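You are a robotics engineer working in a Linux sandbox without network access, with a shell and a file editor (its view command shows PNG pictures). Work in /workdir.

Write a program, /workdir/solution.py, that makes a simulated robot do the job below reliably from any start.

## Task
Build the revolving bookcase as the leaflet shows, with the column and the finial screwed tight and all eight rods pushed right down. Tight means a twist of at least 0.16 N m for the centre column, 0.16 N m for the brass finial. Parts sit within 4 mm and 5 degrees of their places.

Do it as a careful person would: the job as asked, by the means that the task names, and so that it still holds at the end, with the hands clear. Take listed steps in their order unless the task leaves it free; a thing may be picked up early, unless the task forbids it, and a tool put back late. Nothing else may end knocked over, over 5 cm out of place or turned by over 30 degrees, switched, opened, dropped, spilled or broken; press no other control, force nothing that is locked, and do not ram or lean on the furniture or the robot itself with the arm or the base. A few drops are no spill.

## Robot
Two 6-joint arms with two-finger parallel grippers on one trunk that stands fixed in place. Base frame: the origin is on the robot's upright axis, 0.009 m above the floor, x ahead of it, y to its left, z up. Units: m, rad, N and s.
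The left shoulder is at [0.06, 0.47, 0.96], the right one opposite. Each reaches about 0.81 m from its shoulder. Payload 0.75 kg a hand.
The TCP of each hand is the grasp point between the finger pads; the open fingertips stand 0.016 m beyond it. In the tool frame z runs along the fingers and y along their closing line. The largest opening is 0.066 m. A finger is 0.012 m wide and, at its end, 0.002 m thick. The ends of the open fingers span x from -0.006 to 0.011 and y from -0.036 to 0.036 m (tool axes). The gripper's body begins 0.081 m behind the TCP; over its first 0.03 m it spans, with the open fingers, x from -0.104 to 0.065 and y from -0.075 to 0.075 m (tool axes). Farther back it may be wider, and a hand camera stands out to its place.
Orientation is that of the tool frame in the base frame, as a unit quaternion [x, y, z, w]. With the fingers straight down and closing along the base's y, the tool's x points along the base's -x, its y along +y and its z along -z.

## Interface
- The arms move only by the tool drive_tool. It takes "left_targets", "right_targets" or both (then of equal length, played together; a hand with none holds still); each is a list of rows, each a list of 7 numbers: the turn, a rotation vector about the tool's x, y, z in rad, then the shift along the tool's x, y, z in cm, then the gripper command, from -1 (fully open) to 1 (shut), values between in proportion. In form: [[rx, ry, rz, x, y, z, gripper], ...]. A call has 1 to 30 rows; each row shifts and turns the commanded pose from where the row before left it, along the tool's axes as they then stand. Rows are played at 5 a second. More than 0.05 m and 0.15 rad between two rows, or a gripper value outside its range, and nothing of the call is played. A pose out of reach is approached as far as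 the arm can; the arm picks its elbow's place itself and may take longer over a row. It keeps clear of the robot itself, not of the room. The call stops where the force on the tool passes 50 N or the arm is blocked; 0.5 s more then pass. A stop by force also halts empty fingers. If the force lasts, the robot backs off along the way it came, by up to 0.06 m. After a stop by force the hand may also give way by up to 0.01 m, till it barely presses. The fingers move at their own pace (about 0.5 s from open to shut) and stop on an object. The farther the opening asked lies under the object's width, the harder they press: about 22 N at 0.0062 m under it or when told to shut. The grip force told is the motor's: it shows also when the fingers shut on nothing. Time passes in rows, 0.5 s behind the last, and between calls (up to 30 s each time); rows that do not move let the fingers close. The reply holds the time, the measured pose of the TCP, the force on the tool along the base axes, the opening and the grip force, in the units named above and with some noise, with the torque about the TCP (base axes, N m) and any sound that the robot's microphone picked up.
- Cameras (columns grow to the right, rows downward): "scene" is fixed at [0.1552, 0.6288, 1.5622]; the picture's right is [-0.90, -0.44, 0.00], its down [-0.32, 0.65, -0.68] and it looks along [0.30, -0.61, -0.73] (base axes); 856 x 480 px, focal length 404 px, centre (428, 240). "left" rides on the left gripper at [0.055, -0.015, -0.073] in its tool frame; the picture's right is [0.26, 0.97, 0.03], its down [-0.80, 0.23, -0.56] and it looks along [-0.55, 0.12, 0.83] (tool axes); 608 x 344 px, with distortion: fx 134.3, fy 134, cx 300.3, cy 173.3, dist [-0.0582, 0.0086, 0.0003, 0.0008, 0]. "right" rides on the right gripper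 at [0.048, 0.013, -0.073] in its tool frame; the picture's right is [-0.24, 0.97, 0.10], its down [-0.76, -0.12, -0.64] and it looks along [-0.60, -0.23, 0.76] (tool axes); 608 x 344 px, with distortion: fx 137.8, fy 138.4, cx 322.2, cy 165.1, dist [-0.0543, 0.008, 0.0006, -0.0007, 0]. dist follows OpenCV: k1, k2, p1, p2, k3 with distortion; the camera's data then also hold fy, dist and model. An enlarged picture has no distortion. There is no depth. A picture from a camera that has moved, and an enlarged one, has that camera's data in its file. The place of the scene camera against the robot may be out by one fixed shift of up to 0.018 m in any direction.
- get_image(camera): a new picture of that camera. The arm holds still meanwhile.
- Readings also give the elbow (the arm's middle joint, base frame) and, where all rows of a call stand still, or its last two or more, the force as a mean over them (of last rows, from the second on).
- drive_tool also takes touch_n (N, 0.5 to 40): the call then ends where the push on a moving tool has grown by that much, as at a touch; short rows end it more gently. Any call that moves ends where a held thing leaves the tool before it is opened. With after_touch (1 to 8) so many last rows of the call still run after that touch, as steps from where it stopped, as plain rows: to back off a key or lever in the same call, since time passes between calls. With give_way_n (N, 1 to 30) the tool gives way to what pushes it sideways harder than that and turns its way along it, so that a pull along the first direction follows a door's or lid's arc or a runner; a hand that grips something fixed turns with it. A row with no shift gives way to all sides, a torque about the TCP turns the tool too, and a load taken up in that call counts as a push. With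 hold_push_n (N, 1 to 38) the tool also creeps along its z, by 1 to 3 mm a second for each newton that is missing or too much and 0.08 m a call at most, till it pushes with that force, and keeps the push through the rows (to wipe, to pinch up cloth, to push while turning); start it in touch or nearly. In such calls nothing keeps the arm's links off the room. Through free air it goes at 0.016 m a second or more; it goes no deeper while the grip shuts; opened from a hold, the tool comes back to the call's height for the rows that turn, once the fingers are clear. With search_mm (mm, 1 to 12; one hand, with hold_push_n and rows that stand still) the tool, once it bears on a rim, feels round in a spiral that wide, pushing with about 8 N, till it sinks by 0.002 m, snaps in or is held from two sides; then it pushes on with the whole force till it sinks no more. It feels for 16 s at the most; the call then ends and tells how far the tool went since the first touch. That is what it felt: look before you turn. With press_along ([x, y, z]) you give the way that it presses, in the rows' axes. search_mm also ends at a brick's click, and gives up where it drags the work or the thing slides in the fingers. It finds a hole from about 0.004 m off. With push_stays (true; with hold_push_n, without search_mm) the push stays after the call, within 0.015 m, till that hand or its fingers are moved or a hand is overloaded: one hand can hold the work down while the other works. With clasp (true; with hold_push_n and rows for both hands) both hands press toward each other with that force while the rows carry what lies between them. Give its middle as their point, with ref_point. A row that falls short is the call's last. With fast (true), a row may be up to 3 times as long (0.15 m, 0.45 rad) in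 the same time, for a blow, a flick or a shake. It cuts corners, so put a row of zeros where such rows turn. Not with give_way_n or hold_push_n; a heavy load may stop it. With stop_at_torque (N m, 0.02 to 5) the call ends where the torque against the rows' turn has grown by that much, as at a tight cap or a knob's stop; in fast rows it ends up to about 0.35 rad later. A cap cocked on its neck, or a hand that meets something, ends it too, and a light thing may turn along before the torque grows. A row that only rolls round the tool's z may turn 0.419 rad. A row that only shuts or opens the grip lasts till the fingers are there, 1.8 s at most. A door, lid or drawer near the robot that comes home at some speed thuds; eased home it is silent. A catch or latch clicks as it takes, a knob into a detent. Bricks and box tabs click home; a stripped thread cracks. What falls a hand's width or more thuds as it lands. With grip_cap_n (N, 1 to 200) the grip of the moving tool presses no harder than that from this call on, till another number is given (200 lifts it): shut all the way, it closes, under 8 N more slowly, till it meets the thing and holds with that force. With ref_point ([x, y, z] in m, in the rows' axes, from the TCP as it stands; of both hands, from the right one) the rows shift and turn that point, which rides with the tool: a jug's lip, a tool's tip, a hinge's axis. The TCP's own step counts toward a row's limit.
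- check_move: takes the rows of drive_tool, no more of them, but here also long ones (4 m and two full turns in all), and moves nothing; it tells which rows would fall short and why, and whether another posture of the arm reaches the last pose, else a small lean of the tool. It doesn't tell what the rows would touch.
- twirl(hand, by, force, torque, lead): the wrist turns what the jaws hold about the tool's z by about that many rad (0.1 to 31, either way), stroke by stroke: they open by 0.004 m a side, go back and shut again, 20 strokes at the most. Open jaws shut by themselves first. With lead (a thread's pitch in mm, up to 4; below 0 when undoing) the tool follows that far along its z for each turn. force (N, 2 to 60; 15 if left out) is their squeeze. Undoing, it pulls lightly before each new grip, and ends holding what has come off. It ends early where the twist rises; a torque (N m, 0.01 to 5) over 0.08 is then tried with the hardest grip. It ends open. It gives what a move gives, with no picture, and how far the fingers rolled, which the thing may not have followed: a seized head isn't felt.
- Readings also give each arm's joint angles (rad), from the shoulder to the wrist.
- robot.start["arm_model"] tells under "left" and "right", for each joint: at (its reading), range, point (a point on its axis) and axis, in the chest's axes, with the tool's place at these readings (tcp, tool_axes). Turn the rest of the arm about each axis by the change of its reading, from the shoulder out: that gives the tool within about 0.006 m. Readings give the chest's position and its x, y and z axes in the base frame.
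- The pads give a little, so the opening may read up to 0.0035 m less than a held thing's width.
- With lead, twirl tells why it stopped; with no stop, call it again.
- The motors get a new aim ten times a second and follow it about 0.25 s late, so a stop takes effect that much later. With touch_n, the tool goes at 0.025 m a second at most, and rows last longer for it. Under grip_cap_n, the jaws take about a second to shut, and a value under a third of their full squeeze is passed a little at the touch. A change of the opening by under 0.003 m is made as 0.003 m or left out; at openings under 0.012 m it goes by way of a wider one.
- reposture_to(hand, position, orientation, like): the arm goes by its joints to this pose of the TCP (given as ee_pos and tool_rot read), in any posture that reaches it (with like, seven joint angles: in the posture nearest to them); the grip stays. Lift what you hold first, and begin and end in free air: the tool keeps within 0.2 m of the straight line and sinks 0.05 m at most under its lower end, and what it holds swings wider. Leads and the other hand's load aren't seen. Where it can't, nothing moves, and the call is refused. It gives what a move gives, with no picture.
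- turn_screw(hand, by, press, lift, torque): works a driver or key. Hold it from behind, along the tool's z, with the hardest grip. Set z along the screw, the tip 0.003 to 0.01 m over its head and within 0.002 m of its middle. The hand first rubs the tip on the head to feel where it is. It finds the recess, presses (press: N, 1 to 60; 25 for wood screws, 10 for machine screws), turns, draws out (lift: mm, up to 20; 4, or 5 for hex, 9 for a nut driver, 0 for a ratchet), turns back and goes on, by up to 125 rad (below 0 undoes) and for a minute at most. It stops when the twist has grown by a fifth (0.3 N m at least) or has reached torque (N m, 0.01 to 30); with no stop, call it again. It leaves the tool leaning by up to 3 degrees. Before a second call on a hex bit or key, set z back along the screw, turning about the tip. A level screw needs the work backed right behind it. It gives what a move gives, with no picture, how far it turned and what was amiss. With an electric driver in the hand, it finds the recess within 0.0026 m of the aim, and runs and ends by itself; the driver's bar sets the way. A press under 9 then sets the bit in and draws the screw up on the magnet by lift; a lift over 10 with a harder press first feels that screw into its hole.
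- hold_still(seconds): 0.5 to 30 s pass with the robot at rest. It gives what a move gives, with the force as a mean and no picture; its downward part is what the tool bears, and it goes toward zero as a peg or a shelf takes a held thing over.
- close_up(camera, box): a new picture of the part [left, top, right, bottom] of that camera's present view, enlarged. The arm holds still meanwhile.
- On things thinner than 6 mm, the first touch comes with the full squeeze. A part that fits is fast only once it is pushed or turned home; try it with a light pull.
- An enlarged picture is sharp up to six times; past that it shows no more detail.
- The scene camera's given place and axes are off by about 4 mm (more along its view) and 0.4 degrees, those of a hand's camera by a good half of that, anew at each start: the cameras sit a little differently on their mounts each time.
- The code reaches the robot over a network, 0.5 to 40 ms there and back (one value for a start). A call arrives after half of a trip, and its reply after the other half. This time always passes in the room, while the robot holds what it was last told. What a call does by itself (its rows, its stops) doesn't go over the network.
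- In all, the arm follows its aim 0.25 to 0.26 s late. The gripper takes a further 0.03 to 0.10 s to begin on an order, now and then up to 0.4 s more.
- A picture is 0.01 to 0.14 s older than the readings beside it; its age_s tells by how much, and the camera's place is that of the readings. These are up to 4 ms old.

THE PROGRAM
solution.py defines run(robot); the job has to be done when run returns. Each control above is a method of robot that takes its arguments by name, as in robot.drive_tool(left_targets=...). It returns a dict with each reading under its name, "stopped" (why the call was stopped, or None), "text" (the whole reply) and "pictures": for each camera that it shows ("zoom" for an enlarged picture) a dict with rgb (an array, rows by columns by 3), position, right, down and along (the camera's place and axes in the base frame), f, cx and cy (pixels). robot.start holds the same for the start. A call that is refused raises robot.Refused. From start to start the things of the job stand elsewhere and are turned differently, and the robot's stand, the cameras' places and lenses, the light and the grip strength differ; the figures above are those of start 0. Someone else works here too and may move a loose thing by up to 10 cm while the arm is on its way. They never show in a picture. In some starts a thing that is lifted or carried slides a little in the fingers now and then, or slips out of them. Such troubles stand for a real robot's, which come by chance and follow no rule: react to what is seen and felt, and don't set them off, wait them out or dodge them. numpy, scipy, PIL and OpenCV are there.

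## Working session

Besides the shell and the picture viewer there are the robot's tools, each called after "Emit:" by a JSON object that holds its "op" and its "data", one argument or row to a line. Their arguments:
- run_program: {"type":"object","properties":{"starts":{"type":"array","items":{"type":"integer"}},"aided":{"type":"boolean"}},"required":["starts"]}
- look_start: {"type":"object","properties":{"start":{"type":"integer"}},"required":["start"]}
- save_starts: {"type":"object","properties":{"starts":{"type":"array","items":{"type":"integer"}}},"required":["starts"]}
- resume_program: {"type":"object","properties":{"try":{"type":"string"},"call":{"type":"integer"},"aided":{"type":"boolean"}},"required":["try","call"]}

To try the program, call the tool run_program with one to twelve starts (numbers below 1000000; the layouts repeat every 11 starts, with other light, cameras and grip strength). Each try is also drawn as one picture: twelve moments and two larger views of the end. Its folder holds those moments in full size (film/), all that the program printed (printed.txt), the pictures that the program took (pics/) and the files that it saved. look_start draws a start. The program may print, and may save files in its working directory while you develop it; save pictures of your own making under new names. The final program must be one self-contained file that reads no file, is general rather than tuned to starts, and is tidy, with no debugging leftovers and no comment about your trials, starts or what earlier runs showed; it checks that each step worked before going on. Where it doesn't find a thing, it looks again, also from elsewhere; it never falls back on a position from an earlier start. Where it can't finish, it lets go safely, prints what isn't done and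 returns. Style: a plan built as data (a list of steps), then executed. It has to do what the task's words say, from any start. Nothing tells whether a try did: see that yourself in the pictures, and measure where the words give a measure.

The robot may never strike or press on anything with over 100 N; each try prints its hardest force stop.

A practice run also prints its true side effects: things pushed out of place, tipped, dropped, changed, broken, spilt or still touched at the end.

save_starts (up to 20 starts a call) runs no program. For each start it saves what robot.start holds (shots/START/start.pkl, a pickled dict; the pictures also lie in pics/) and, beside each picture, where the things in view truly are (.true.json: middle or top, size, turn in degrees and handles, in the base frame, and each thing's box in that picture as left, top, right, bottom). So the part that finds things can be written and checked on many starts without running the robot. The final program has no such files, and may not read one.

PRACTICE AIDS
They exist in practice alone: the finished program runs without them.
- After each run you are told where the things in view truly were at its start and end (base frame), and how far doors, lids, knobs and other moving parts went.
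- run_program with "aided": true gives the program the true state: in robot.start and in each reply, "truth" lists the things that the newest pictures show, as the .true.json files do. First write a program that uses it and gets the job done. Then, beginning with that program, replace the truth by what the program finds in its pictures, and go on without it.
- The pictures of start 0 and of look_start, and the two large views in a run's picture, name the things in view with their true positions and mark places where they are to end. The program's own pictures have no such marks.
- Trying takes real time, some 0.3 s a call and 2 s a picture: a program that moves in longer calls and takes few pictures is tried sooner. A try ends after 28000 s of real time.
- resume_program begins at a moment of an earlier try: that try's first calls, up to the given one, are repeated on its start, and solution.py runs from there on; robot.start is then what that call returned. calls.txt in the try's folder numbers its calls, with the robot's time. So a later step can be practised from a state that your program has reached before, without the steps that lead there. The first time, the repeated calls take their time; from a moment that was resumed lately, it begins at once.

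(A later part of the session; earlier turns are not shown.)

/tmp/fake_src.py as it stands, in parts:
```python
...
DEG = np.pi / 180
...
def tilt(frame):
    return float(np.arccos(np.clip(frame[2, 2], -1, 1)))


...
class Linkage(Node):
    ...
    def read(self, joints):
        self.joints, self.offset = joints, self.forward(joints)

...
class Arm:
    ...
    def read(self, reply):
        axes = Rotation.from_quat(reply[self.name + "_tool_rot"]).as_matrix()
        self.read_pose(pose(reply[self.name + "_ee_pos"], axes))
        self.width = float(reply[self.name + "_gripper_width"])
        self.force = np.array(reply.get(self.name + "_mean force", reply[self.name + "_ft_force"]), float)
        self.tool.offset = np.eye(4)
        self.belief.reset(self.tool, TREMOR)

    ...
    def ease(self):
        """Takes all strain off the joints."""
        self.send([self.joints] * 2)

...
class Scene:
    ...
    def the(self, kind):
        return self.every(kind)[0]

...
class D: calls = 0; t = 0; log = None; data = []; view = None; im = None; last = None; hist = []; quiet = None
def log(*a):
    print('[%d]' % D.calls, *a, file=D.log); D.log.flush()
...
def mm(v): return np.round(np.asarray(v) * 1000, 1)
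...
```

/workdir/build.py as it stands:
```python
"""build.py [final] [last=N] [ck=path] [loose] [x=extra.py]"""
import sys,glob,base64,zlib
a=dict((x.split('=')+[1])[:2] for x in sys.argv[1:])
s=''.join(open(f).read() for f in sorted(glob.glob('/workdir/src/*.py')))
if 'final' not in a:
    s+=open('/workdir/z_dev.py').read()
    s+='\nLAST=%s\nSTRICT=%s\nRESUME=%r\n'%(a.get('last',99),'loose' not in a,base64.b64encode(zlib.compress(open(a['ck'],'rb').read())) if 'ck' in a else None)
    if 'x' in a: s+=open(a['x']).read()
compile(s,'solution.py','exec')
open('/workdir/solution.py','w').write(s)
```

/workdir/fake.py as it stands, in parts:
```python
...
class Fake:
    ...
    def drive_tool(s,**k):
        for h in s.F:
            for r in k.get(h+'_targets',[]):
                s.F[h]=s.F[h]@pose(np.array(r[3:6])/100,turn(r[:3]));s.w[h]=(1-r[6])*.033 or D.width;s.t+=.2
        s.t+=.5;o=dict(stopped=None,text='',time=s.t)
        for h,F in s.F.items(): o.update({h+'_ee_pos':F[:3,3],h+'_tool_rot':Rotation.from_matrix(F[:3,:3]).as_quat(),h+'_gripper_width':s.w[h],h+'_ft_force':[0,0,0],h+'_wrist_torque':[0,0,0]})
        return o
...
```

```bash
cd /workdir && cat src/g_plan.py src/h_hands.py
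```

```text
# ---------------------------------------------------------------- getting around things

def awkwardness(joints):
    """A cost for rows of joints: infinite out of range, high near the limits."""
    room = np.nan_to_num(np.minimum(joints - JOINT_RANGE[0], JOINT_RANGE[1] - joints), nan=-1)
    joints = np.nan_to_num(joints)
    cost = (ramp(room, np.array([0.3, 0.15, 0.45, 0.6, 0.4, 0.15]) + [0, 0, 0, 0, -0.2, 0.3], 0) ** 2).sum(-1)
    return np.where((room < 0).any(-1), np.inf, cost + 0.15 * joints[..., 3] ** 2 + 0.04 * joints[..., 5] ** 2)


def skin_of(part, frame):
    """Points all over a part that stands at a frame."""
    return apply(frame, np.concatenate([shape.skin() for shape in part.shapes]) * part.size * MM)


class Pilot:
    """Finds free poses and paths for the arms."""

    def __init__(self, scene):
        self.scene, self.random = scene, np.random.default_rng(1)

    def gaps(self, points, radii, bodies):
        """The least gap, up to 0.1 m, between each row of spheres and the bodies."""
        out = np.full(points.shape[:2], 0.1)
        radii = np.broadcast_to(radii, out.shape)
        for body in bodies:
            middle, radius = body.ball()
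            near = ((points - middle) ** 2).sum(-1) < (radius + radii + 0.06) ** 2
            if near.any():
                out[near] = np.minimum(out[near], body.distance(points[near]) - radii[near])
        return out.min(1)

    def room(self, points, radii, *without):
        """The least gap between each row of spheres and the table, the platform and the parts."""
        others = [part for part in self.scene.parts if part not in without] + [self.scene.plinth]
        return np.minimum(self.gaps(points, radii, others), (points[..., 2] - radii).min(1) - self.scene.height)

    def clearance(self, arm, joints, opening):
        """The least gap between the arm, with what it holds, and anything else, for each row of joints."""
        points, radii = arm.balls(joints, opening)
        if arm.load:
            tool, cargo = arm.linkage.forward(joints), skin_of(arm.load, arm.load.offset)
            points = np.concatenate([points, np.einsum("nij,mj->nmi", tool[:, :3, :3], cargo) + tool[:, None, :3, 3]], 1)
            radii = np.r_[radii, np.zeros(len(cargo))]
        other = self.scene.other(arm)
        tips = (np.linalg.norm(points - apply(other.tool.frame, -0.03 * EZ), axis=-1) - radii).min(1) - 0.065
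        return np.min([tips, self.gaps(points, radii, other.bodies()[2:]), self.room(points, radii, arm.load)], axis=0)

    def elbow_room(self, arm, joints, opening, part, *without):
        """The least gap for an arm whose fingers are around a part and may come close to its neighbours."""
        points, radii = arm.balls(joints, opening)
        fingers = np.arange(len(radii)) < 2 * len(FINGER_BALLS)
        return np.minimum(self.gaps(points[:, ~fingers], radii[~fingers], [part]), self.room(points, radii - 6 * MM * fingers, part, *without))

    def path(self, arm, goal, detours):
        """Joints along a path round the shoulder. Each detour is a share of the way, a height, a pull inward and a lean."""
        start, last = arm.tool.frame, arm.linkage.solve(goal)
        first, final = ((bearing(f[:3, 3] - arm.shoulder), norm((f[:3, 3] - arm.shoulder)[:2]), f[2, 3]) for f in (start, goal))
        rough = (last - arm.joints) @ [1, 0, 0, 0, 0, -1]
        twist = rough + wrap(twist_of(goal[:3, :3] @ start[:3, :3].T) - rough)
        tipping = turn_of(turn(-twist * EZ) @ goal[:3, :3] @ start[:3, :3].T)
        knots = np.array([(first[0] + share * (final[0] - first[0]), first[1] + share * (final[1] - first[1]) - pull, height, share, lean)
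                          for share, height, pull, lean in [(0, first[2], 0, 0), *detours, (1, final[2], 0, 0)]])
        weights = [max(first[1], final[1]), 1, 1, 0.25 * np.hypot(twist, norm(tipping)), 0.25]
        rows = np.concatenate([np.linspace(a, b, int(np.ceil(norm((b - a) * weights) / 0.018)) + 1)[1:]
                               for a, b in zip(knots, knots[1:])] + [knots[-1:]])
        angle, radius, height, share, lean = rows.T
        outward = rotations(2, angle)
        axes = outward @ rotations(1, -lean) @ rotations(2, share * twist - angle) @ Rotation.from_rotvec(np.outer(share, tipping)).as_matrix()
        return arm.linkage.solve(pose(level(arm.shoulder) + radius[:, None] * outward[..., 0] + np.outer(height, EZ), axes @ start[:3, :3]))

    def travel(self, arm, goal, margin=25 * MM):
        """Takes the tool, and what it holds, to a pose by a free path."""
        opening = max(arm.width, arm.opening)
        ends = np.array([arm.joints, arm.linkage.solve(goal)])
        if not np.isfinite(ends).all():
            raise Setback("a pose is out of reach")
        tight = self.clearance(arm, ends, opening)
        low, high = np.minimum(JOINT_RANGE[0], ends.min(0) - 0.01), np.maximum(JOINT_RANGE[1], ends.max(0) + 0.01)
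        heights = arm.tool.place[2], goal[2, 3]
        best, least = None, np.inf
        for detours in self.detours(heights, 0 if arm.load and arm.load.kind in ("shelf", "top") else 0.6):
            path = self.path(arm, goal, detours)
            if ((path > low) & (path < high)).all() and np.abs(np.diff(np.r_[ends[:1], path], axis=0)).max() < 0.25:
                hand = arm.balls(np.r_[ends, path], opening)[0]
                away = np.linalg.norm(hand[2:, None] - hand[:2], axis=-1).mean(-1)
                wanted = np.minimum((tight - 2 * MM + 0.2 * away).min(1), margin)
                short = (wanted - self.clearance(arm, path, opening)).max()
                if short < least:
                    best, least = path, short
                if short <= 0:
                    break
        if least > 0.6 * margin:
            raise Setback("no free path")
        arm.follow(best, 0.9, 40 * MM)

    def detours(self, heights, most_lean):
        yield []
        for rise in np.arange(0, 0.21, 0.04):
            for pull in (0, 0.06):
                yield [(share, max(heights) + rise, pull, 0) for share in (0, 1)]
        for _ in range(300):
            shares = np.sort(np.clip(self.random.uniform([-0.2, 0, 0.7], [0.3, 1, 1.2]), 0, 1))
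            rise, pull, lean = self.random.random((3, 1)) * self.random.uniform(0.2, 1, (3, 3)) * [[0.35], [0.3], [most_lean]]
            yield list(zip(shares, np.interp(shares, (0, 1), heights) + rise, pull - 0.04, lean))

    def above(self, arm, rise):
        """The tool's pose raised by so much, and drawn back along the fingers or inward where the reach calls for it."""
        tool = arm.tool.frame
        steps = [share * rise * EZ - back * rise * level(tool[:3, 2]) - pull * unit(level(tool[:3, 3] - arm.shoulder))
                 for share in (1, 0.7, 0.4) for pull in (0, 8 * MM) for back in (0, 0.7)]
        goals = shifted(tool, np.array(steps + [np.zeros(3)]))
        return goals[np.argmax(np.r_[np.isfinite(awkwardness(arm.linkage.solve(goals[:-1]))), True])]

    def park(self, arm):
        """Draws the arm in over the robot's platform, where it hides least from the scene camera."""
        scene = self.scene
        spots = np.array([[x, y, scene.height] for x in (0.24, 0.34, 0.5) for y in np.arange(-0.55, 0.5, 0.05)])
        angles = -arm.side * np.array([85, 100, 115, 130]) * DEG
        goals = pose(arm.shoulder + 0.24 * rotations(2, angles)[..., 0] + 0.06 * EZ, attitude(angles))
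        self.travel(arm, goals[np.argmin(self.hiding(arm, arm.linkage.solve(goals), spots) + 0.03 * np.abs(angles))])

    def hiding(self, arm, joints, spots):
        """The share of the spots that each row of joints hides from the scene camera."""
        points, radii = arm.balls(joints, WIDEST)
        eye = self.scene.camera.place
        along = (points - eye) @ unit(spots - eye).T
        return (((points - eye) ** 2).sum(-1)[..., None] - along ** 2 < (radii[:, None] + 0.01) ** 2).any(1).mean(1)

    def gaze_poses(self, arm, point, distances, leans, rolls=(-0.6, 0.6)):
        """Random tool poses from which the hand's camera sees a point past the fingers, and their joints."""
        towards = bearing(point - arm.shoulder) + self.random.uniform(-1.1, 1.1, 1500)
        distance, lean, roll = (self.random.uniform(*span, 1500) for span in (distances, leans, rolls))
        axes = attitude(towards, lean, roll)
        goals = pose(point - distance[:, None] * (axes @ arm.gaze) - axes @ arm.mount[:3, 3], axes)
        joints = arm.linkage.solve(goals)
        usable = np.isfinite(awkwardness(joints)) & (np.linalg.norm(goals[:, :2, 3] - arm.shoulder[:2], axis=1) > 0.2)
        return goals[usable], joints[usable]

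    def face(self, arm, points, goals, joints, cost, without=(), margin=35 * MM):
        """Goes to the cheapest of the poses that is free and shows the points."""
        order = np.argsort(cost + awkwardness(joints))[:150]
        order = order[self.clearance(arm, joints[order], WIDEST) > margin] if len(order) else order
        screens = [part for part in self.scene.parts if part not in without]
        screens += [self.scene.plinth] + [body for other in self.scene.arms if other is not arm for body in other.bodies()]

        def blindness(index):
            eye = apply(goals[index], arm.mount[:3, 3])
            return np.mean(cast_rays(eye, unit(points - eye), screens)[0] < np.linalg.norm(points - eye, axis=1) - 5 * MM)

        for index in sorted(order[:30], key=lambda index: cost[index] + 3 * blindness(index))[:3]:
            try:
                arm.opening = WIDEST
                return self.travel(arm, goals[index], max(25 * MM, 0.7 * margin))
            except Setback as setback:
                if "path" not in str(setback):
                    raise
        raise Setback("no place to look from")

    def inspect(self, arm, part, distances=(0.18, 0.3), leans=(0.1, 0.9), rolls=(-0.6, 0.6), margin=35 * MM):
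        goals, joints = self.gaze_poses(arm, part.ball()[0], distances, leans, rolls)
        self.face(arm, part.corners()[::3], goals, joints, self.random.random(len(goals)), [part], margin)

    def watch(self, arm, points, without=()):
        """Stands back on the arm's own side, with the points in sight of both its camera and the scene camera."""
        middle = points.mean(0)
        goals, joints = self.gaze_poses(arm, middle, (0.38, 0.56), (0.8, 1.45))
        aside = arm.side * (goals[:, 1, 3] - middle[1])
        around = np.concatenate([points + 0.06 * heading(angle) for angle in (0, 2, 4)])
        cost = 2 * self.hiding(arm, joints, around) + 4 * ramp(aside, 0.3, 0.2) + 2 * np.linalg.norm(goals[:, :3, 3] - middle, axis=1)
        self.face(arm, points, goals, joints, cost, without)


# ---------------------------------------------------------------- taking, carrying and setting down

Handle = namedtuple("Handle", "spots pad width opening leans cants", defaults=[(0,)])
Move = namedtuple("Move", "cost arm handle hold choice")

STANDING = {
    "foot": Handle([(0, 0, 48)], (2, 6), 12, 44, range(0, 61, 10)),
    "ring": Handle([(0, 0, 6)], (3, 13), 42, 64, range(-10, 31, 10)),
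    "shelf": Handle([(0, 0, 27)], (3, 13), 38, 64, range(-10, 51, 10)),
    "column": Handle([(0, 0, 114)], (1, 13), 35.4, 62, range(-10, 51, 10)),
    "partition": Handle([(x, 0, 138) for x in (-36, -18, 0, 18, 36)], (3, 13), 8, 28, range(-70, 71, 10), range(-15, 16, 5)),
    "top": Handle([(0, 0, 18)], (3, 13), 37.4, 64, range(-10, 41, 10)),
    "rod": Handle([(0, 0, 177.5)], (3, 12), 13.8, 34, range(-10, 61, 10)),
    "finial": Handle([(0, 0, 7)], (1, 13), 29.6, 54, range(-10, 31, 10)),
}
LYING = {
    "column": Handle([(0, 0, 74)], (3, 8), 29.7, 58, [*range(-90, -44, 15), *range(45, 91, 15)]),
}
IN_GRIP = spread([1, 0.3, 1], [1.2, 2, 1])
SLIPPED = spread([2, 0.3, 3], [2, 6, 3])
SPINS = np.arange(0, 360, 15) * DEG
ANY_TURN = pose(axes=rotations(2, SPINS))


def holds_on(part, frame, liking=None):
    """The handle of a part that rests at a frame, the tool poses on it in the part's frame, and what each costs."""
    lying = tilt(frame) > 1
    handle = (LYING if lying else STANDING)[part.kind]
    spins = [bearing(-frame[2, :3])] if lying else [0, np.pi] if part.kind == "partition" else SPINS
    spot, spin, lean, cant = (grid.ravel() for grid in np.meshgrid(
        range(len(handle.spots)), spins, np.array(handle.leans) * DEG, np.array(handle.cants) * DEG))
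    axes = rotations(2, spin + np.pi * (lying & (lean < 0))) @ rotations(1, -lean) @ rotations(0, cant) @ POINTING_DOWN
    spots = np.array(handle.spots)[spot] * part.size * MM
    cost = 0.8 * lean ** 2 + 40 * cant ** 2 + 600 * spots[:, 0] ** 2
    return handle, pose(spots - axes @ pad(handle), axes), cost + (liking(axes) if liking else 0)


def plumb(axes):
    """Allows only holds along the part's axis."""
    return np.where(axes[:, 2, 2] < -0.999, 0, np.inf)


def pad(handle):
    return MM * np.array([handle.pad[0], 0, handle.pad[1]])


def headroom(part, handle):
    """How far over its hold the hand is clear of a part, or the part clear of its holder."""
    return max(50 * MM, part.corners()[:, 2].max() - part.at(handle.spots[0])[2] + 20 * MM)


class Hands:
    """Picks parts up, carries them and lowers them into place."""

    def __init__(self, scene):
        self.scene, self.belief, self.pilot = scene, scene.belief, Pilot(scene)
        self.site, self.busy = None, None

    def effort(self, arm, tools, rise):
        return 0.5 * sum(awkwardness(arm.linkage.solve(shifted(tools, height * EZ))) for height in (0, rise))

    def crowded(self, arm, tools, cost, rise, part, handle):
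        """The costs of the cheapest tool poses, raised where the hand has little room; infinite for the rest."""
        order = np.argsort(cost)[:min(500, np.isfinite(cost).sum())]
        out = np.full(len(cost), np.inf)
        if len(order):
            room = np.min([self.pilot.elbow_room(arm, arm.linkage.solve(shifted(tools[order], height * EZ)), handle.opening * MM, part)
                           for height in (2 * MM, rise / 2, rise)], axis=0)
            out[order] = np.where(room > 7 * MM, cost[order] + ramp(room, 25 * MM, 7 * MM) ** 2, np.inf)
        return out

    def plan(self, part, goals, rise, liking=None, extra=0.0):
        """The best way to carry a part to one of the goal frames, each with an extra cost; None if there is none."""
        handle, holds, cost = holds_on(part, part.frame, liking)
        lift, moves = headroom(part, handle), []
        for arm in self.scene.arms:
            picks = part.frame @ holds
            first = self.crowded(arm, picks, cost + self.effort(arm, picks, lift), lift, part, handle)
            usable = np.flatnonzero(np.isfinite(first))
            if len(usable) and len(goals):
                places = (goals[:, None] @ holds[usable]).reshape(-1, 4, 4)
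                total = np.add.outer(np.broadcast_to(extra, len(goals)), first[usable]).ravel() + self.effort(arm, places, rise)
                total = self.crowded(arm, places, total, rise, part, handle)
                choice, hold = divmod(int(total.argmin()), len(usable))
                moves.append(Move(total.min(), arm, handle, holds[usable[hold]], choice))
        return min((move for move in moves if np.isfinite(move.cost)), key=lambda move: move.cost, default=None)

    def onward(self, part, stops, goals, rise, liking):
        """For each frame where the part might be stood on its way, the least cost of going on from there."""
        handle, holds, cost = holds_on(part, stops[0], liking)
        return np.min([(self.effort(arm, stops[:, None] @ holds, 80 * MM) + cost
                        + self.effort(arm, goals[:, None] @ holds, rise).min(0)).min(1) for arm in self.scene.arms], axis=0)

    def employ(self, arm):
        """Gives the table to one arm, or to none; the arm that had it stands back."""
        if self.busy not in (arm, None):
            if self.site is None:
                self.pilot.park(self.busy)
            else:
                self.pilot.watch(self.busy, self.site + np.outer([0.06, 0.22], EZ), self.scene.parts)
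        self.busy = arm

    def leeway(self, part):
        """What may have moved when a part is not where it was."""
        for arm in self.scene.arms:
            if part is arm.load:
                return part, SLIPPED, arm.tool.frame @ pose(14 * MM * EZ)
        while part.parent is not self.scene.table:
            if part.kind in ("shelf", "top"):
                return part, spread(0.3, [0.3, 0.3, 6]), part.frame
            part = part.parent
        return part, SLID, pose(part.ball()[0])

    def confirm(self, part, *cameras):
        """Updates a part from the first of the cameras that shows it."""
        for camera in (*cameras, self.scene.camera):
            if (self.scene.look(camera, part, self.leeway(part)) or 0) >= TRUSTED:
                return
        raise Setback(f"the {part.kind} is not where it was")

    def seize(self, part, move):
        """Comes down on a part with a look at each stage, and shuts the fingers on it."""
        arm, handle = move.arm, move.handle
        self.employ(arm)
        arm.opening, lift = handle.opening * MM, headroom(part, handle)
        self.pilot.travel(arm, shifted(part.frame @ move.hold, lift * EZ))
        for height, tolerance in ((0.7 * lift, 4 * MM), (4 * MM, 2.5 * MM)):
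            self.confirm(part, arm.camera)
            arm.settle(shifted(part.frame @ move.hold, height * EZ), tolerance)
        self.confirm(part, arm.camera)
        arm.trim(Node(pose(pad(handle)), arm.tool), apply(part.frame @ move.hold, pad(handle)), tolerance=0.7 * MM)
        arm.jaws(0)
        if not -5 * MM < arm.width - handle.width * part.size * MM < 3 * MM:
            arm.jaws(handle.opening * MM)
            raise Setback(f"the fingers missed the {part.kind}")

    def take(self, part, move):
        arm, lift = move.arm, headroom(part, move.handle)
        self.seize(part, move)
        spot = apply(part.frame @ move.hold, pad(move.handle))
        across = arm.tool.frame[:3, 1]
        centred = shifted(part.frame, across * (across @ (arm.tool.place - spot)))
        self.scene.put(part, arm.tool, centred, IN_GRIP, arm.tool.frame @ pose(pad(move.handle)))
        arm.load = part
        arm.settle(shifted(arm.tool.frame, lift * EZ), 4 * MM)
        self.sight(arm, part)

    def drag(self, part, move, shift):
        """Slides a seized part over the table, leading it by as much as it takes."""
        arm, lead, done = move.arm, np.zeros(3), np.zeros(3)
        start, origin = arm.tool.frame, part.frame
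        for _ in range(20):
            stage = done + unit(shift - done) * min(norm(shift - done), 25 * MM)
            goal = arm.linkage.solve(shifted(start, stage + lead + 1 * MM * EZ))
            if norm(shift - done) < 3 * MM or norm(lead) > 45 * MM or not np.isfinite(goal).all():
                break
            arm.send([goal + np.sign(goal - arm.joints) * PLAY] * 2, 4 * MM)
            done = arm.tool.place - start[:3, 3]
            lead += (stage - done) * [0.6, 0.6, 0.3]
            done = level(done)
            self.scene.rest(part, shifted(origin, done), spread([5, 5, 0.1], 0))
        self.let_go(arm, move.handle, 70 * MM)
        self.confirm(part, arm.camera)

    def let_go(self, arm, handle, rise):
        arm.load = None
        arm.ease()
        arm.jaws(handle.opening * MM)
        arm.glide(self.pilot.above(arm, rise))

    def sight(self, arm, part, host=None, around=None):
        """Updates the part in the hand, and the part that is to take it, from every camera that looks their way."""
        scene, leeway = self.scene, self.leeway(part)
        self.belief.loosen(part, 0.1 * SLIPPED, leeway[2])
        cameras = [arm.camera, scene.camera] + [scene.other(arm).camera] * bool(host)
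        supports = []
        for camera in cameras:
            view = scene.view(camera, part.corners() if around is None else around, 20 * MM)
            supports.append(scene.observe(view, part, leeway) or 0)
            if host:
                scene.observe(view if around is not None else scene.view(camera, host.corners()), host, self.leeway(host))
        if max(supports) < TRUSTED:
            raise Setback(f"the {part.kind} is not as it was in the fingers")

    def lower(self, arm, goal, depth, aside=np.zeros(3), slack=2.5 * MM):
        """Lowers the part in the hand to the goal node, which it begins to enter at the given height over it."""
        part, host = arm.load, goal.parent

        def tool_at(offset):
            return shifted(goal.frame, offset) @ inverse(part.offset)

        self.pilot.travel(arm, tool_at(aside + (depth + 22 * MM) * EZ))
        self.sight(arm, part, host)
        arm.settle(tool_at(aside + (depth + 14 * MM) * EZ), 3 * MM, part)
        height = depth
        for attempt in range(12):
            nudge = 0.5 * MM * np.sqrt(max(attempt - 1, 0)) * heading(2.4 * attempt)
            arm.settle(tool_at(nudge + (height + 6 * MM) * EZ), 1.5 * MM, part)
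            self.sight(arm, part, host)
            arm.trim(part, goal.place + nudge + height * EZ, 6 * MM)
            if arm.sink(tool_at((height - 2.5 * MM) * EZ), swinging=True):
                arm.sink(tool_at(nudge - 3 * MM * EZ))
            arm.ease()
            self.sight(arm, part)
            height = part.place[2] - goal.place[2]
            if height < slack:
                return
        raise Setback(f"the {part.kind} does not go down")

    def set_down(self, move, goal):
        """Stands the part in the hand on the table, and lets go once the table bears it."""
        arm, part = move.arm, move.arm.load
        self.pilot.travel(arm, shifted(goal, 35 * MM * EZ) @ inverse(part.offset))
        self.sight(arm, part)
        arm.settle(shifted(goal, 8 * MM * EZ) @ inverse(part.offset), 3 * MM, part)
        if arm.sink(shifted(goal, -6 * MM * EZ) @ inverse(part.offset), 5.0):
            raise Setback(f"nothing bears the {part.kind} here")
        self.scene.rest(part, pose(part.place, goal[:3, :3]), spread([2, 2, 0.1], [0, 0, 2]))
        self.let_go(arm, move.handle, headroom(part, move.handle))
        self.confirm(part, arm.camera)
```

```bash
cd /workdir && cat src/i_job.py z_dev.py exp/x3.py fake.py fake_extra.py l.sh o.sh ed.py
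```

```text
# ---------------------------------------------------------------- the job

LANDMARKS = ("shelf", "top", "rack", "stand", "foot")
SMALL_PARTS = ("column", "ring", "finial")
SCREWED = ("column", "finial")
SWEEP = 156 * MM
SEATED = spread([0.3, 0.3, 0.7], [0.4, 0.4, 2])


def from_stretch(points, a, b):
    """Level distances of points from the stretch between a and b."""
    run, offsets = (b - a)[:2], (points - a)[..., :2]
    share = np.clip(offsets @ run / max(run @ run, 1e-9), 0, 1)
    return np.linalg.norm(offsets - share[..., None] * run, axis=-1)


class Job:
    """The steps of the build. Each one checks its own result and may be run again after a setback."""

    def __init__(self, robot):
        self.robot, self.scene = robot, Scene(robot)
        self.hands = Hands(self.scene)
        self.belief, self.pilot = self.scene.belief, self.hands.pilot
        self.bare, self.site = None, None

    def find(self, part, tiles, contents=()):
        scene = self.scene
        fit = scene.search(part.filled(contents) if len(contents) else part, tiles)
        if fit is None:
            raise Setback(f"the {part.kind} is nowhere to be seen")
        scene.rest(part, fit.found.frame, spread([15, 15, 0.1], [0, 0, 4]))
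        return fit.view

    def survey(self):
        scene = self.scene
        for arm in scene.arms:
            self.pilot.park(arm)
        tiles = scene.tiles(scene.camera)
        for kind in LANDMARKS + SMALL_PARTS:
            if not scene.every(kind):
                part, (content, slots) = Body(kind, size=self.belief.size), HOLDERS.get(kind, (None, ()))
                view = self.find(part, tiles, [slot[:3, 3] for slot in slots])
                for slot in slots:
                    scene.put(Body(content), part, part.seat(slot), spread([1.2, 0.7, 0.7], [1.2, 1.2 * (content == "rod"), 0.5]))
                scene.observe(view, part)
        self.bare = scene.bare_table()

    def calibrate(self):
        """Looks at the large parts from many postures, which tells where each arm and camera truly is."""
        scene = self.scene
        for arm in scene.arms:
            self.hands.employ(arm)
            near = sorted(map(scene.the, LANDMARKS), key=lambda part: norm(part.place - arm.shoulder))[:3]
            for count, roll in enumerate((0, 0, 0, 1.2, -1.2, 1.2, -1.2, 1.2, -1.2)):
                try:
                    self.pilot.inspect(arm, near[count % 3], (0.24, 0.36), (-0.2, 0.9), (roll - 0.4, roll + 0.4), 60 * MM)
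                except Setback:
                    continue
                for part in near[count % 3:] + near[:count % 3]:
                    scene.look(arm.camera, part, self.hands.leeway(part) if count > 2 else None)
            if self.belief.doubt(arm.tool, near[0], arm.tool.place)[3:].max() > 0.6 * DEG:
                raise Setback(f"the {arm.name} hand's camera saw too little")
        self.hands.employ(None)
        for part in scene.parts:
            scene.look(scene.camera, part)

    def choose_site(self, arm):
        """Where the bookcase revolves freely, both arms reach it and the given one gets right over its axis."""
        scene, sweep = self.scene, SWEEP * self.belief.size
        sites = np.stack(np.meshgrid(np.arange(0.19 + sweep, 0.5, 0.004), np.arange(-0.2, 0.2, 0.004), [scene.height]), -1).reshape(-1, 3)
        cost = 30 * np.maximum(away(sites, arm.shoulder) - 0.522, 0) + away(sites, scene.other(arm).shoulder)
        for kind, radius, weight in (("rack", sweep + 0.015, 30), ("stand", sweep + 0.015, 30), ("top", 0.1, 60), ("top", sweep + 0.01, 3)):
            cost += weight * np.maximum(radius - scene.the(kind).distance(sites), 0)
        return sites[cost.argmin()]

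    def free_spots(self, part):
        """Where a part can stand on the table, clear of the others."""
        spots = self.bare * [1, 1, 0] + self.scene.height * EZ
        if part.kind in SMALL_PARTS:
            points, gap = np.outer([0, 0.04], EZ), 55 * MM
        else:
            points, gap = skin_of(part, part.frame) - part.place, 15 * MM
        room = self.pilot.gaps(spots[:, None] + points, 0, [other for other in self.scene.parts if other is not part])
        return spots[(room > gap) & (spots[:, 0] + points[:, 0].min() - gap > 0.19)]

    def fetch(self, part, goals, rise, liking=None, extra=0.0):
        """Takes a part in a way that gets it to one of the goals, if need be by standing it elsewhere first."""
        move = self.hands.plan(part, goals, rise, liking, extra)
        if move is None:
            spots = pose(self.free_spots(part))
            onward = self.hands.onward(part, spots, goals[::1 + len(goals) // 200], rise, liking)
            stops = (spots[:, None] @ ANY_TURN).reshape(-1, 4, 4)
            relay = self.hands.plan(part, stops, 80 * MM, extra=np.repeat(onward, len(ANY_TURN)))
            if relay:
                self.hands.take(part, relay)
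                self.hands.set_down(relay, stops[relay.choice])
                move = self.hands.plan(part, goals, rise, liking, extra)
        if move is None:
            raise Setback(f"the {part.kind} is out of reach")
        self.hands.take(part, move)
        return move

    def make_room(self):
        """Stands aside what is in the bookcase's way. What is screwed on goes to the arm that has more room for it."""
        scene, size = self.scene, self.belief.size
        spots = self.free_spots(scene.the("column"))
        arm = max(scene.arms, key=lambda arm: (away(spots, arm.shoulder) < 0.45).sum())
        self.site = site = self.choose_site(arm)

        def leeway(points, kind):
            track = from_stretch(points, scene.the("foot").place, site) - 0.081 * size
            return np.minimum(track, away(points, site) - SWEEP * size - 0.025) if kind in SCREWED else track

        for kind in ("shelf", "column", "finial", "ring"):
            part = scene.the(kind)
            stranded = kind in SCREWED and away(part.place, arm.shoulder) > 0.55
            if leeway(skin_of(part, part.frame), kind).min() < 0.012 or stranded or tilt(part.frame) > 1:
                spots, stance = self.free_spots(part), upright(np.zeros(3), part.yaw)
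                reach = np.min([away(spots, one.shoulder) for one in ([arm] if kind in SCREWED else scene.arms)], axis=0)
                spots = spots[(leeway(spots[:, None] + skin_of(part, stance), kind).min(1) > 0.025) & (reach < 0.53) & (reach > 0.26)]
                goals = (pose(spots)[:, None] @ (ANY_TURN if kind in SMALL_PARTS else stance)).reshape(-1, 4, 4)
                move = self.fetch(part, goals, 80 * MM, extra=2 * away(goals[:, :3, 3], part.place))
                self.hands.set_down(move, goals[move.choice])

    def draw_foot(self):
        """Slides the foot, which is too heavy to lift, to the site; one finger pushes on the spindle."""
        foot = self.scene.the("foot")
        for _ in range(5):
            shift = level(self.site - foot.place)
            if norm(shift) < 7 * MM:
                self.hands.site = foot.place
                return
            across = foot.frame[:3, :3].T @ np.cross(EZ, unit(shift))
            move = self.hands.plan(foot, shifted(foot.frame, shift)[None], 60 * MM, lambda axes: 8 * (axes[:, :, 1] @ across) ** 2)
            if move is None:
                raise Setback("the foot is out of reach")
            self.hands.seize(foot, move)
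            self.hands.drag(foot, move, shift)
        raise Setback("the foot does not come")

    def stack(self, kind, host, height, depth, turns=ANY_TURN):
        """Threads a part onto the bookcase's axis."""
        part, host = self.scene.the(kind), self.scene.the(host)
        seats = pose(height * MM * host.size * EZ) @ turns
        move = self.fetch(part, host.frame @ seats, (depth + 22) * MM)
        goal = Node(seats[move.choice], host)
        self.hands.lower(move.arm, goal, depth * MM * host.size)
        self.scene.put(part, host, goal.frame, SEATED)
        self.hands.let_go(move.arm, move.handle, (depth + 15) * MM)
        self.hands.confirm(part, move.arm.camera)


Step = namedtuple("Step", "title action arguments", defaults=[()])
PLAN = [
    Step("find the parts", Job.survey),
    Step("calibrate the arms", Job.calibrate),
    Step("make room", Job.make_room),
    Step("foot within reach", Job.draw_foot),
    Step("ring on the spindle", Job.stack, ("ring", "foot", 24, 63)),
    Step("shelf on the spindle", Job.stack, ("shelf", "foot", 34, 53)),
]


def run(robot):
    job = Job(robot)
    for step in PLAN:
        step.action(job, *step.arguments)


# ================================================================ development only
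import pickle, time, traceback, os, base64, zlib, io
np.set_printoptions(precision=1, suppress=True, linewidth=220, legacy='1.25')
class D: calls = 0; t = 0; log = None; data = []; view = None; im = None; last = None; hist = []; quiet = None
def log(*a):
    print('[%d]' % D.calls, *a, file=D.log); D.log.flush()
class Pk(pickle.Pickler):
    def persistent_id(s, o):
        if isinstance(o, type) and globals().get(o.__name__) is o and o.__name__ not in ('Rotation', 'ConvexHull'): return o.__name__
        if type(o) is list:
            for k, v in SHAPES.items():
                if v is o: return 'SHAPES[%r]' % k
class Upk(pickle.Unpickler):
    def persistent_load(s, n): return eval(n)
def checkpoint(i, job):
    with open('ck%04d.pkl' % D.calls, 'wb') as f: Pk(f).dump((i, D.calls, job))
def mm(v): return np.round(np.asarray(v) * 1000, 1)
class Proxy:
    def __getattr__(s, n):
        if n.startswith('__'): raise AttributeError(n)
        f = getattr(D.robot, n)
        if n in ('start', 'Refused'): return f
        def g(**k):
            D.calls += 1
            r = f(**k); D.t = r.get('time', D.t)
            if n not in ('close_up', 'get_image'):
                D.last = r
                std = ('ee_pos', 'tool_rot', 'ft_force', 'mean force', 'wrist_torque', 'gripper_width', 'grasp_force', 'joint angles', '_elbow', 'chest', 'joints allow', 'time:')
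                x = [l for l in r['text'].split('\n') if l and not any(q in l for q in std)]
                if x or n != 'drive_tool': log('  !', n, {a: b for a, b in k.items() if 'targets' not in a}, x)
            return r
        return g
def wrapm(cls, name, before=None, after=None):
    f = getattr(cls, name)
    def g(s, *a, **k):
        c = before(s, *a, **k) if before else None
        r = f(s, *a, **k)
        if after: after(s, r, c, *a, **k)
        return r
    setattr(cls, name, g)
def _obs(s, r, c, view, part, leeway=None):
    if view is None: return log('   obs', part.kind, 'out of sight')
    d = gap(part.frame, c)
    log('   obs', view.camera.name, part.kind, 'hidden' if r is None else '%.2f' % r, ' '.join('(%.2f n%d s%.1f)' % x for x in D.hist), mm(d[:3]), d[3:] / DEG)
    if D.view is not view: D.view, D.im = view, np.clip(view.rgb, 0, 255).astype(np.uint8)[:, :, ::-1].copy()
    e = Edges(view, part, s.screens(view.camera, part), 7)
    for p, kd in zip(e.pixels, e.kind):
        cv2.circle(D.im, tuple(int(x) for x in np.round(p * 16)), 14, [(0, 255, 0), (255, 255, 0), (255, 0, 255)][int(kd)] if (r or 0) >= TRUSTED else (0, 0, 255), -1, cv2.LINE_AA, 4)
    cv2.putText(D.im, str(D.calls), (4, 18), 0, 0.6, (0, 255, 255), 2)
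    cv2.imwrite('o%04d.jpg' % D.calls, D.im, [1, 85])
def _pre(s, view, part, leeway=None):
    D.hist = []; return part.frame.copy()
wrapm(Scene, 'observe', _pre, _obs)
wrapm(Scene, 'fit', None, lambda s, r, c, *a: D.hist.append((r.support, r.count, r.surprise)))
wrapm(Scene, 'search', None, lambda s, r, c, b, *a, **k: log(' search', b.kind, r and ('%.2f' % r.support, mm(r.found.place), round(r.found.yaw / DEG), round(tilt(r.found.frame) / DEG), round(r.found.size, 3))))
wrapm(Arm, 'send', lambda s, *a, **k: s.aim.copy(), lambda s, r, c, *a, **k: D.data.append(dict(n=D.calls, h=s.name, before=c, aim=s.aim.copy(), q=s.joints.copy(), f=s.force, tq=D.last[s.name + '_wrist_torque'], w=s.width, load=s.load and s.load.kind)))
wrapm(Arm, 'glide', None, lambda s, r, c, goal, *a, **k: D.quiet is None and log('  glide', s.name, mm(goal[:3, 3]), 'miss', mm(s.miss(goal, s.load and s.load.place)), gap(goal, s.tool.frame)[3:] / DEG, 'F', s.force, 'w', mm(s.width), '' if k.get('free', True) else 'contact'))
wrapm(Arm, 'trim', lambda *a, **k: D.calls, lambda s, r, c, rider, target, *a, **k: log('  trim', D.calls - c, 'off', mm(rider.place - target)))
wrapm(Arm, 'sink', lambda s, *a, **k: (setattr(D, 'quiet', []), s.push), lambda s, r, c, goal, *a, **k: (log('  sink', r, k, 'miss', mm(s.miss(goal, s.load and s.load.place)), 'push %.0f' % c[1], [round(x) for x in D.quiet], 'F', s.force), setattr(D, 'quiet', None)))
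wrapm(Arm, 'follow', None, lambda s, *a, **k: D.quiet is not None and D.quiet.append(s.push))
wrapm(Arm, 'jaws', lambda s, *a, **k: s.tool.place, lambda s, r, c, *a, **k: log('  jaws', s.name, mm(s.width), 'moved', mm(s.tool.place - c), 'F', s.force))
wrapm(Pilot, 'travel', lambda *a, **k: time.process_time(), lambda s, r, c, arm, goal, *a, **k: log(' travel', arm.name, mm(goal[:3, 3]), 'miss', mm(arm.miss(goal)), 'q', np.round(arm.joints / DEG), 'cpu %.1f' % (time.process_time() - c)))
wrapm(Hands, 'plan', lambda *a, **k: time.process_time(), lambda s, r, c, part, goals, *a, **k: log(' plan', part.kind, mm(part.place), len(goals), r and (r.arm.name, round(r.cost, 2), 'dir', np.round(100 * r.hold[:3, 2]), mm(r.hold[:3, 3]), 'to', mm(goals[r.choice][:3, 3])), 'cpu %.1f' % (time.process_time() - c)))
def state(job):
    log('STATE size %.4f table %.1f' % (job.belief.size, 1000 * job.scene.height), 'site', job.site is not None and mm(job.site))
    for p in job.scene.parts:
        log('  part', p.kind, mm(p.place), 'yaw %.1f tilt %.1f' % (p.yaw / DEG, tilt(p.frame) / DEG), 'on', getattr(p.parent, 'kind', '-'), mm(p.offset[:3, 3] / job.belief.size))
def traced(i, step):
    def act(job, *a):
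        log('STEP', i, step.title, 't %.0f cpu %.0f' % (D.t, time.process_time())); D.job = job
        checkpoint(i, job)
        try: return step.action(job, *a)
        except Setback as e:
            log('SETBACK', e, ' <- '.join(f.name for f in traceback.extract_tb(e.__traceback__)[::-1] if f.name != 'g'))
            checkpoint(i, job)
            if STRICT: raise RuntimeError(str(e))
            raise
    return step._replace(action=act)
_run, _Job = run, Job
def run(robot):
    global PLAN
    D.robot, D.log, first = robot, open('log.txt', 'w'), 0
    if RESUME:
        first, D.calls, job = Upk(io.BytesIO(zlib.decompress(base64.b64decode(RESUME)))).load()
        Job.__init__ = lambda s, r: s.__dict__.update(job.__dict__)
        D.job = job
    PLAN = [traced(i, s) for i, s in enumerate(PLAN)][first:LAST]
    try:
        _run(Proxy())
        if 'extra' in globals(): extra(D.job)
    except Exception as e:
        log(traceback.format_exc()); print('FAILED', repr(e))
    finally:
        checkpoint(first + len(PLAN), D.job) if not os.path.exists('ck%04d.pkl' % D.calls) else 0
        state(D.job); pickle.dump(D.data, open('data.pkl', 'wb')); log('END t %.0f cpu %.0f' % (D.t, time.process_time()))
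def extra(job):
    s=job.scene;part,host=s.the('column'),s.the('foot');H=job.hands
    seats = pose(74 * MM * host.size * EZ) @ ANY_TURN
    move = job.fetch(part, host.frame @ seats, 35 * MM, plumb);a=move.arm
    goal = Node(seats[move.choice], host)
    H.lower(a, goal, 13 * MM * host.size, slack=15*MM)
    log('height',mm(part.place-goal.place));job.tmp=(move,goal);checkpoint(6,job)
    a.follow([a.joints+np.eye(6)[1]*0.001],0)
    for i in range(8):
        r=job.robot.twirl(hand=a.name,by=6.28,force=20,torque=0.25,lead=1.5);a.read(r);a.aim=a.joints
        log('q',a.joints/DEG,'tool',mm(a.tool.place-goal.place),'w',mm(a.width),'F',a.force,r[a.name+'_wrist_torque'])
        s.put(part,host,pose(goal.place+(part.place-goal.place)*EZ),spread([.5,.5,2],1));a.load=None
        s.look(s.other(a).camera,part);s.look(s.camera,part);s.look(s.camera,s.the('shelf'),H.leeway(s.the('shelf')))
        log('height',mm(part.place-goal.place),'shelf',s.the('shelf').yaw/DEG)
        if r['stopped']: break
"""fake.py CK... : plays the plan from a checkpoint on an ideal robot without pictures (planner test)"""
import sys,glob,os
src=''.join(open(f).read() for f in sorted(glob.glob('/workdir/src/*.py')))+open('/workdir/z_dev.py').read()
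open('/tmp/fake_src.py','w').write(src)
exec(compile(src,'/tmp/fake_src.py','exec'),globals())
PLAY[:]=1e-6; STRICT=True
class Fake:
    class Refused(Exception): pass
    def __init__(s,job): s.job=job;s.F={a.name:a.nominal.forward(a.joints) for a in job.scene.arms};s.w={'left':.066,'right':.066};s.t=0
    def drive_tool(s,**k):
        for h in s.F:
            for r in k.get(h+'_targets',[]):
                s.F[h]=s.F[h]@pose(np.array(r[3:6])/100,turn(r[:3]));s.w[h]=(1-r[6])*.033 or D.width;s.t+=.2
        s.t+=.5;o=dict(stopped=None,text='',time=s.t)
        for h,F in s.F.items(): o.update({h+'_ee_pos':F[:3,3],h+'_tool_rot':Rotation.from_matrix(F[:3,:3]).as_quat(),h+'_gripper_width':s.w[h],h+'_ft_force':[0,0,0],h+'_wrist_torque':[0,0,0]})
        return o
D.width=0
wrapm(Hands,'seize',lambda s,part,move,*a,**k:setattr(D,'width',move.handle.width*MM*part.size))
def blind():
    Scene.view=lambda *a,**k:None
    Scene.observe=lambda *a,**k:0.9
if os.path.exists('/workdir/fake_extra.py'): exec(open('/workdir/fake_extra.py').read())
if __name__=='__main__':
  blind()
  for ck in sys.argv[1:]:
    first,D.calls,job=Upk(open('/workdir/'+ck,'rb')).load()
    d='/tmp/fake/'+ck.split('/')[-2];os.makedirs(d,exist_ok=True);os.chdir(d);D.log=open('log.txt','w')
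    for a in job.scene.arms: a.aim=a.joints
    D.robot=Fake(job);t=time.process_time()
    try:
        for i,s in list(enumerate(PLAN))[first:]: traced(i,s).action(job,*s.arguments)
        print(ck,'ok',D.calls,'cpu %.0f'%(time.process_time()-t),mm(job.site))
    except Exception as e:
        print(ck,i,s.title,repr(e),job.site is not None and mm(job.site));log(traceback.format_exc())
        if not isinstance(e,RuntimeError): print(traceback.format_exc()[-900:]);break
    state(job)

_sink=Arm.sink
def _fs(s,goal,force=8,swinging=False):
    _sink(s,goal if swinging else shifted(goal,3*MM*EZ),force,swinging);return swinging
Arm.sink=_fs
#!/bin/bash
# l.sh RUNDIR FROM TO [grep -E pattern]
awk -v a=$2 -v b=$3 '/^\[/{n=substr($1,2)+0; if(n>=a&&n<=b&&$2!="part"&&$2!="Traceback")print}' runs/$1/log.txt | grep -E "${4:-.}" | sed -E 's/ +/ /g; s/\[ /[/g; s/ \]/]/g; s/-0\.([] ])/0\1/g; s/\.([] ])/\1/g; s/ \[0 0 0\]//g; s/([^0-9])0\.([0-9])/\1.\2/g' | sed -E 's/([0-9])\.\./\1./g' | cut -c1-170
#!/bin/bash
# o.sh RUNDIR COLS SCALE n n n...
d=runs/$1; c=$2; s=$3; shift 3; rm -f v/a.png
python3 mont.py $c $s $(for n in "$@"; do printf "$d/o%04d.jpg " $n; done)
def sub(f,a,b):
    f='/workdir/src/'+f+'.py'
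    s=open(f).read(); assert s.count(a)==1,(f,s.count(a),a); open(f,'w').write(s.replace(a,b))
def method(f,name,text):
    """replace def/class `name` (with its indentation) by text"""
    import re
    f='/workdir/src/'+f+'.py';s=open(f).read()
    m=list(re.finditer(r'^( *)(def|class) '+name+r'\b',s,re.M));assert len(m)==1,(name,len(m));m=m[0]
    e=re.compile(r'\n+(?= {0,%d}\S)'%len(m.group(1))).search(s,m.end())
    open(f,'w').write(s[:m.start()]+text.strip('\n')+(s[e.start():] if e else '\n'))
```

View /workdir/start0/pics/000_scene.png

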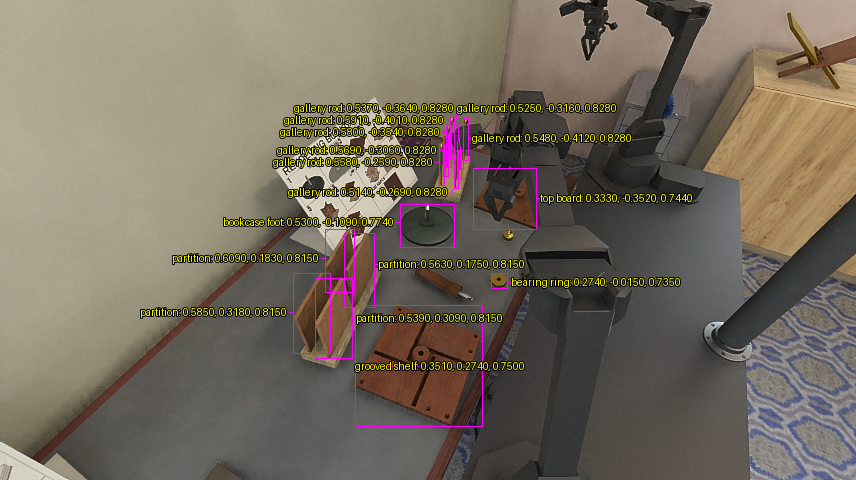

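```bash
cd /workdir; ls runs | tail -12; ./l.sh 019_start8 340 400 | head -70
```

```text
012_start0
012_start8
013_start0
013_start8
014_start0
014_start8
015_start8
016_start8
017_start8
018_start0
018_start8
019_start8
[347] trim 8 off [.3 -1.3 4.7]
[350] sink True {'swinging': True} miss [-1.2 .7 .7] push -3 [-1, 1, 0] F [.3 -.2 .1]
[352] sink False {} miss [-4.5 5.9 -11.6] push 0 [3, 17] F [.8 -1.4 16.7]
[354] obs left column .65 (.48 n150 s.6) (.65 n161 s1.3) [-6.1 7.3 .8] [3.3 2.8 -.1]
[355] obs scene column .81 (.81 n199 s1.8) [1.2 -.9 -.4] [-.3 -.4 .1]
[355] height [-1.1 .4 11.1]
[357] ! twirl {'hand': 'left', 'by': 6.28, 'force': 20, 'torque': .25, 'lead': 1.5} ['fingers rolled: 6.283', 'strokes: 4']
[357] q [-56.3 35.5 62.6 -.5 81.2 1.3] tool [.3 -1.4 113.6] w 66.1 F [-.9 1.5 -.8] [-.12, -.02, .0]
[358] obs right column .23 (.23 n131 s1.0)
[359] obs scene column .20 (.20 n173 s.8)
[360] obs scene shelf .76 (.76 n845 s.9) [0 -.1 0]
[360] height [0 0 -12.2] shelf -30.006917029691635
[361] ! twirl {'hand': 'left', 'by': 6.28, 'force': 20, 'torque': .25, 'lead': 1.5} ['fingers rolled: 6.283', 'strokes: 4']
[361] q [-56.3 35.5 63.5 -.3 80.3 -.3] tool [0 -.5 108.2] w 49.9 F [1.7 -2.4 .3] [.02, .0, -.01]
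[362] obs right column .24 (.24 n127 s.7)
[363] obs scene column .21 (.21 n141 s.9)
[364] obs scene shelf .75 (.75 n848 s1.1)
[364] height [0 0 -12.2] shelf -30.003381341528065
[365] ! twirl {'hand': 'left', 'by': 6.28, 'force': 20, 'torque': .25, 'lead': 1.5} ['fingers rolled: 6.283', 'strokes: 4']
[365] q [-56.4 35.5 64.8 -.3 78.7 -1.6] tool [-.4 -.4 101.7] w 48.1 F [-1.7 1.3 -1.6] [-.06, -.03, .01]
[366] obs right column .33 (.33 n121 s1.6)
[367] obs scene column .25 (.25 n135 s1.0)
[368] obs scene shelf .88 (.88 n846 s1.9)
[368] height [0 0 -12.2] shelf -30.002832661076752
[369] ! twirl {'hand': 'left', 'by': 6.28, 'force': 20, 'torque': .25, 'lead': 1.5} ['fingers rolled: 6.283', 'strokes: 4']
[369] q [-56.4 35.4 65.9 -.2 77.2 -2.5] tool [.1 -.6 96.8] w 66.1 F [1.6 -2.3 .6] [.1, .06, .0]
[370] obs right column .40 (.40 n129 s2.2)
[371] obs scene column .32 (.32 n136 s.9)
[372] obs scene shelf .75 (.75 n839 s.7) (.85 n838 s.7)
[372] height [0 0 -12.2] shelf -30.00238120243025
[373] ! twirl {'hand': 'left', 'by': 6.28, 'force': 20, 'torque': .25, 'lead': 1.5} ['fingers rolled: 6.283', 'strokes: 4']
[373] q [-56.4 35.5 66.2 -.1 76.9 -4.2] tool [-.2 -.4 94.9] w 47.0 F [1.9 -2.6 .5] [.07, .05, .02]
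[374] obs right column .38 (.38 n116 s1.8)
[375] obs scene column .28 (.28 n125 s.8)
[376] obs scene shelf .79 (.79 n844 s.6)
[376] height [0 0 -12.2] shelf -30.004700019686037
[377] ! twirl {'hand': 'left', 'by': 6.28, 'force': 20, 'torque': .25, 'lead': 1.5} ['fingers rolled: 2.793', 'strokes: 4', 'stopped: the twist at the wrist rose to the t
[377] q [-56.4 35.5 66.4 -.2 76.8 -3.6] tool [-.2 .2 93.5] w 47.0 F [.2 -.2 1.5] [.06, .02, -.01]
[378] obs right column .39 (.39 n114 s1.5)
[379] obs scene column .30 (.30 n124 s.3)
[380] obs scene shelf .84 (.84 n844 s1.1)
[380] height [0 0 -12.2] shelf -30.003867912966797
[380] STATE size 1.0017 table 738.0 site [346.2 36 738.9]
[380] END t 766 cpu 4
```

```bash
cd /workdir && cat > exp/x4.py <<'EOF'
def extra(job):
    s=job.scene;part,host=s.the('column'),s.the('foot');H=job.hands
    move,goal=job.tmp;a=move.arm
    def st(t): log(t,'q',a.joints/DEG,'tool',mm(a.tool.place-goal.place),'tilt %.1f'%(180-tilt(a.tool.frame)/DEG),'w',mm(a.width),'F',a.force,D.last[a.name+'_wrist_torque'],'t',D.t)
    a.ease();st('start')
    def tw(**k):
        r=job.robot.twirl(hand=a.name,force=20,**k);a.read(r);a.aim=a.joints;st('twirl');return r
    tw(by=1.5,torque=0.25)
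    tw(by=3,torque=0.25)
    tw(by=3,torque=0.25,lead=0.1)
    tw(by=3,torque=0.25,lead=2)
    tw(by=3,torque=0.25,lead=2)
    def roll(by,g,**k):
        n=int(np.ceil(abs(by)/0.3))
        r=job.robot.drive_tool(**{a.name+'_targets':[[0,0,0,0,0,0,g]]*2+[[0,0,by/n,0,0,0,g]]*n},**k);a.read(r);st('roll %.1f'%by);return r
    roll(-2.5,-0.6)
    for i in range(6):
        r=roll(5,1,stop_at_torque=0.15)
        if r['stopped']: break
        roll(-5,-0.6)
    tw(by=3,torque=0.25,lead=0.1)
    tw(by=3,torque=0.25)
EOF
python3 build.py ck=runs/019_start8/ck0355.pkl x=exp/x4.py
```

```text
(no output)
```

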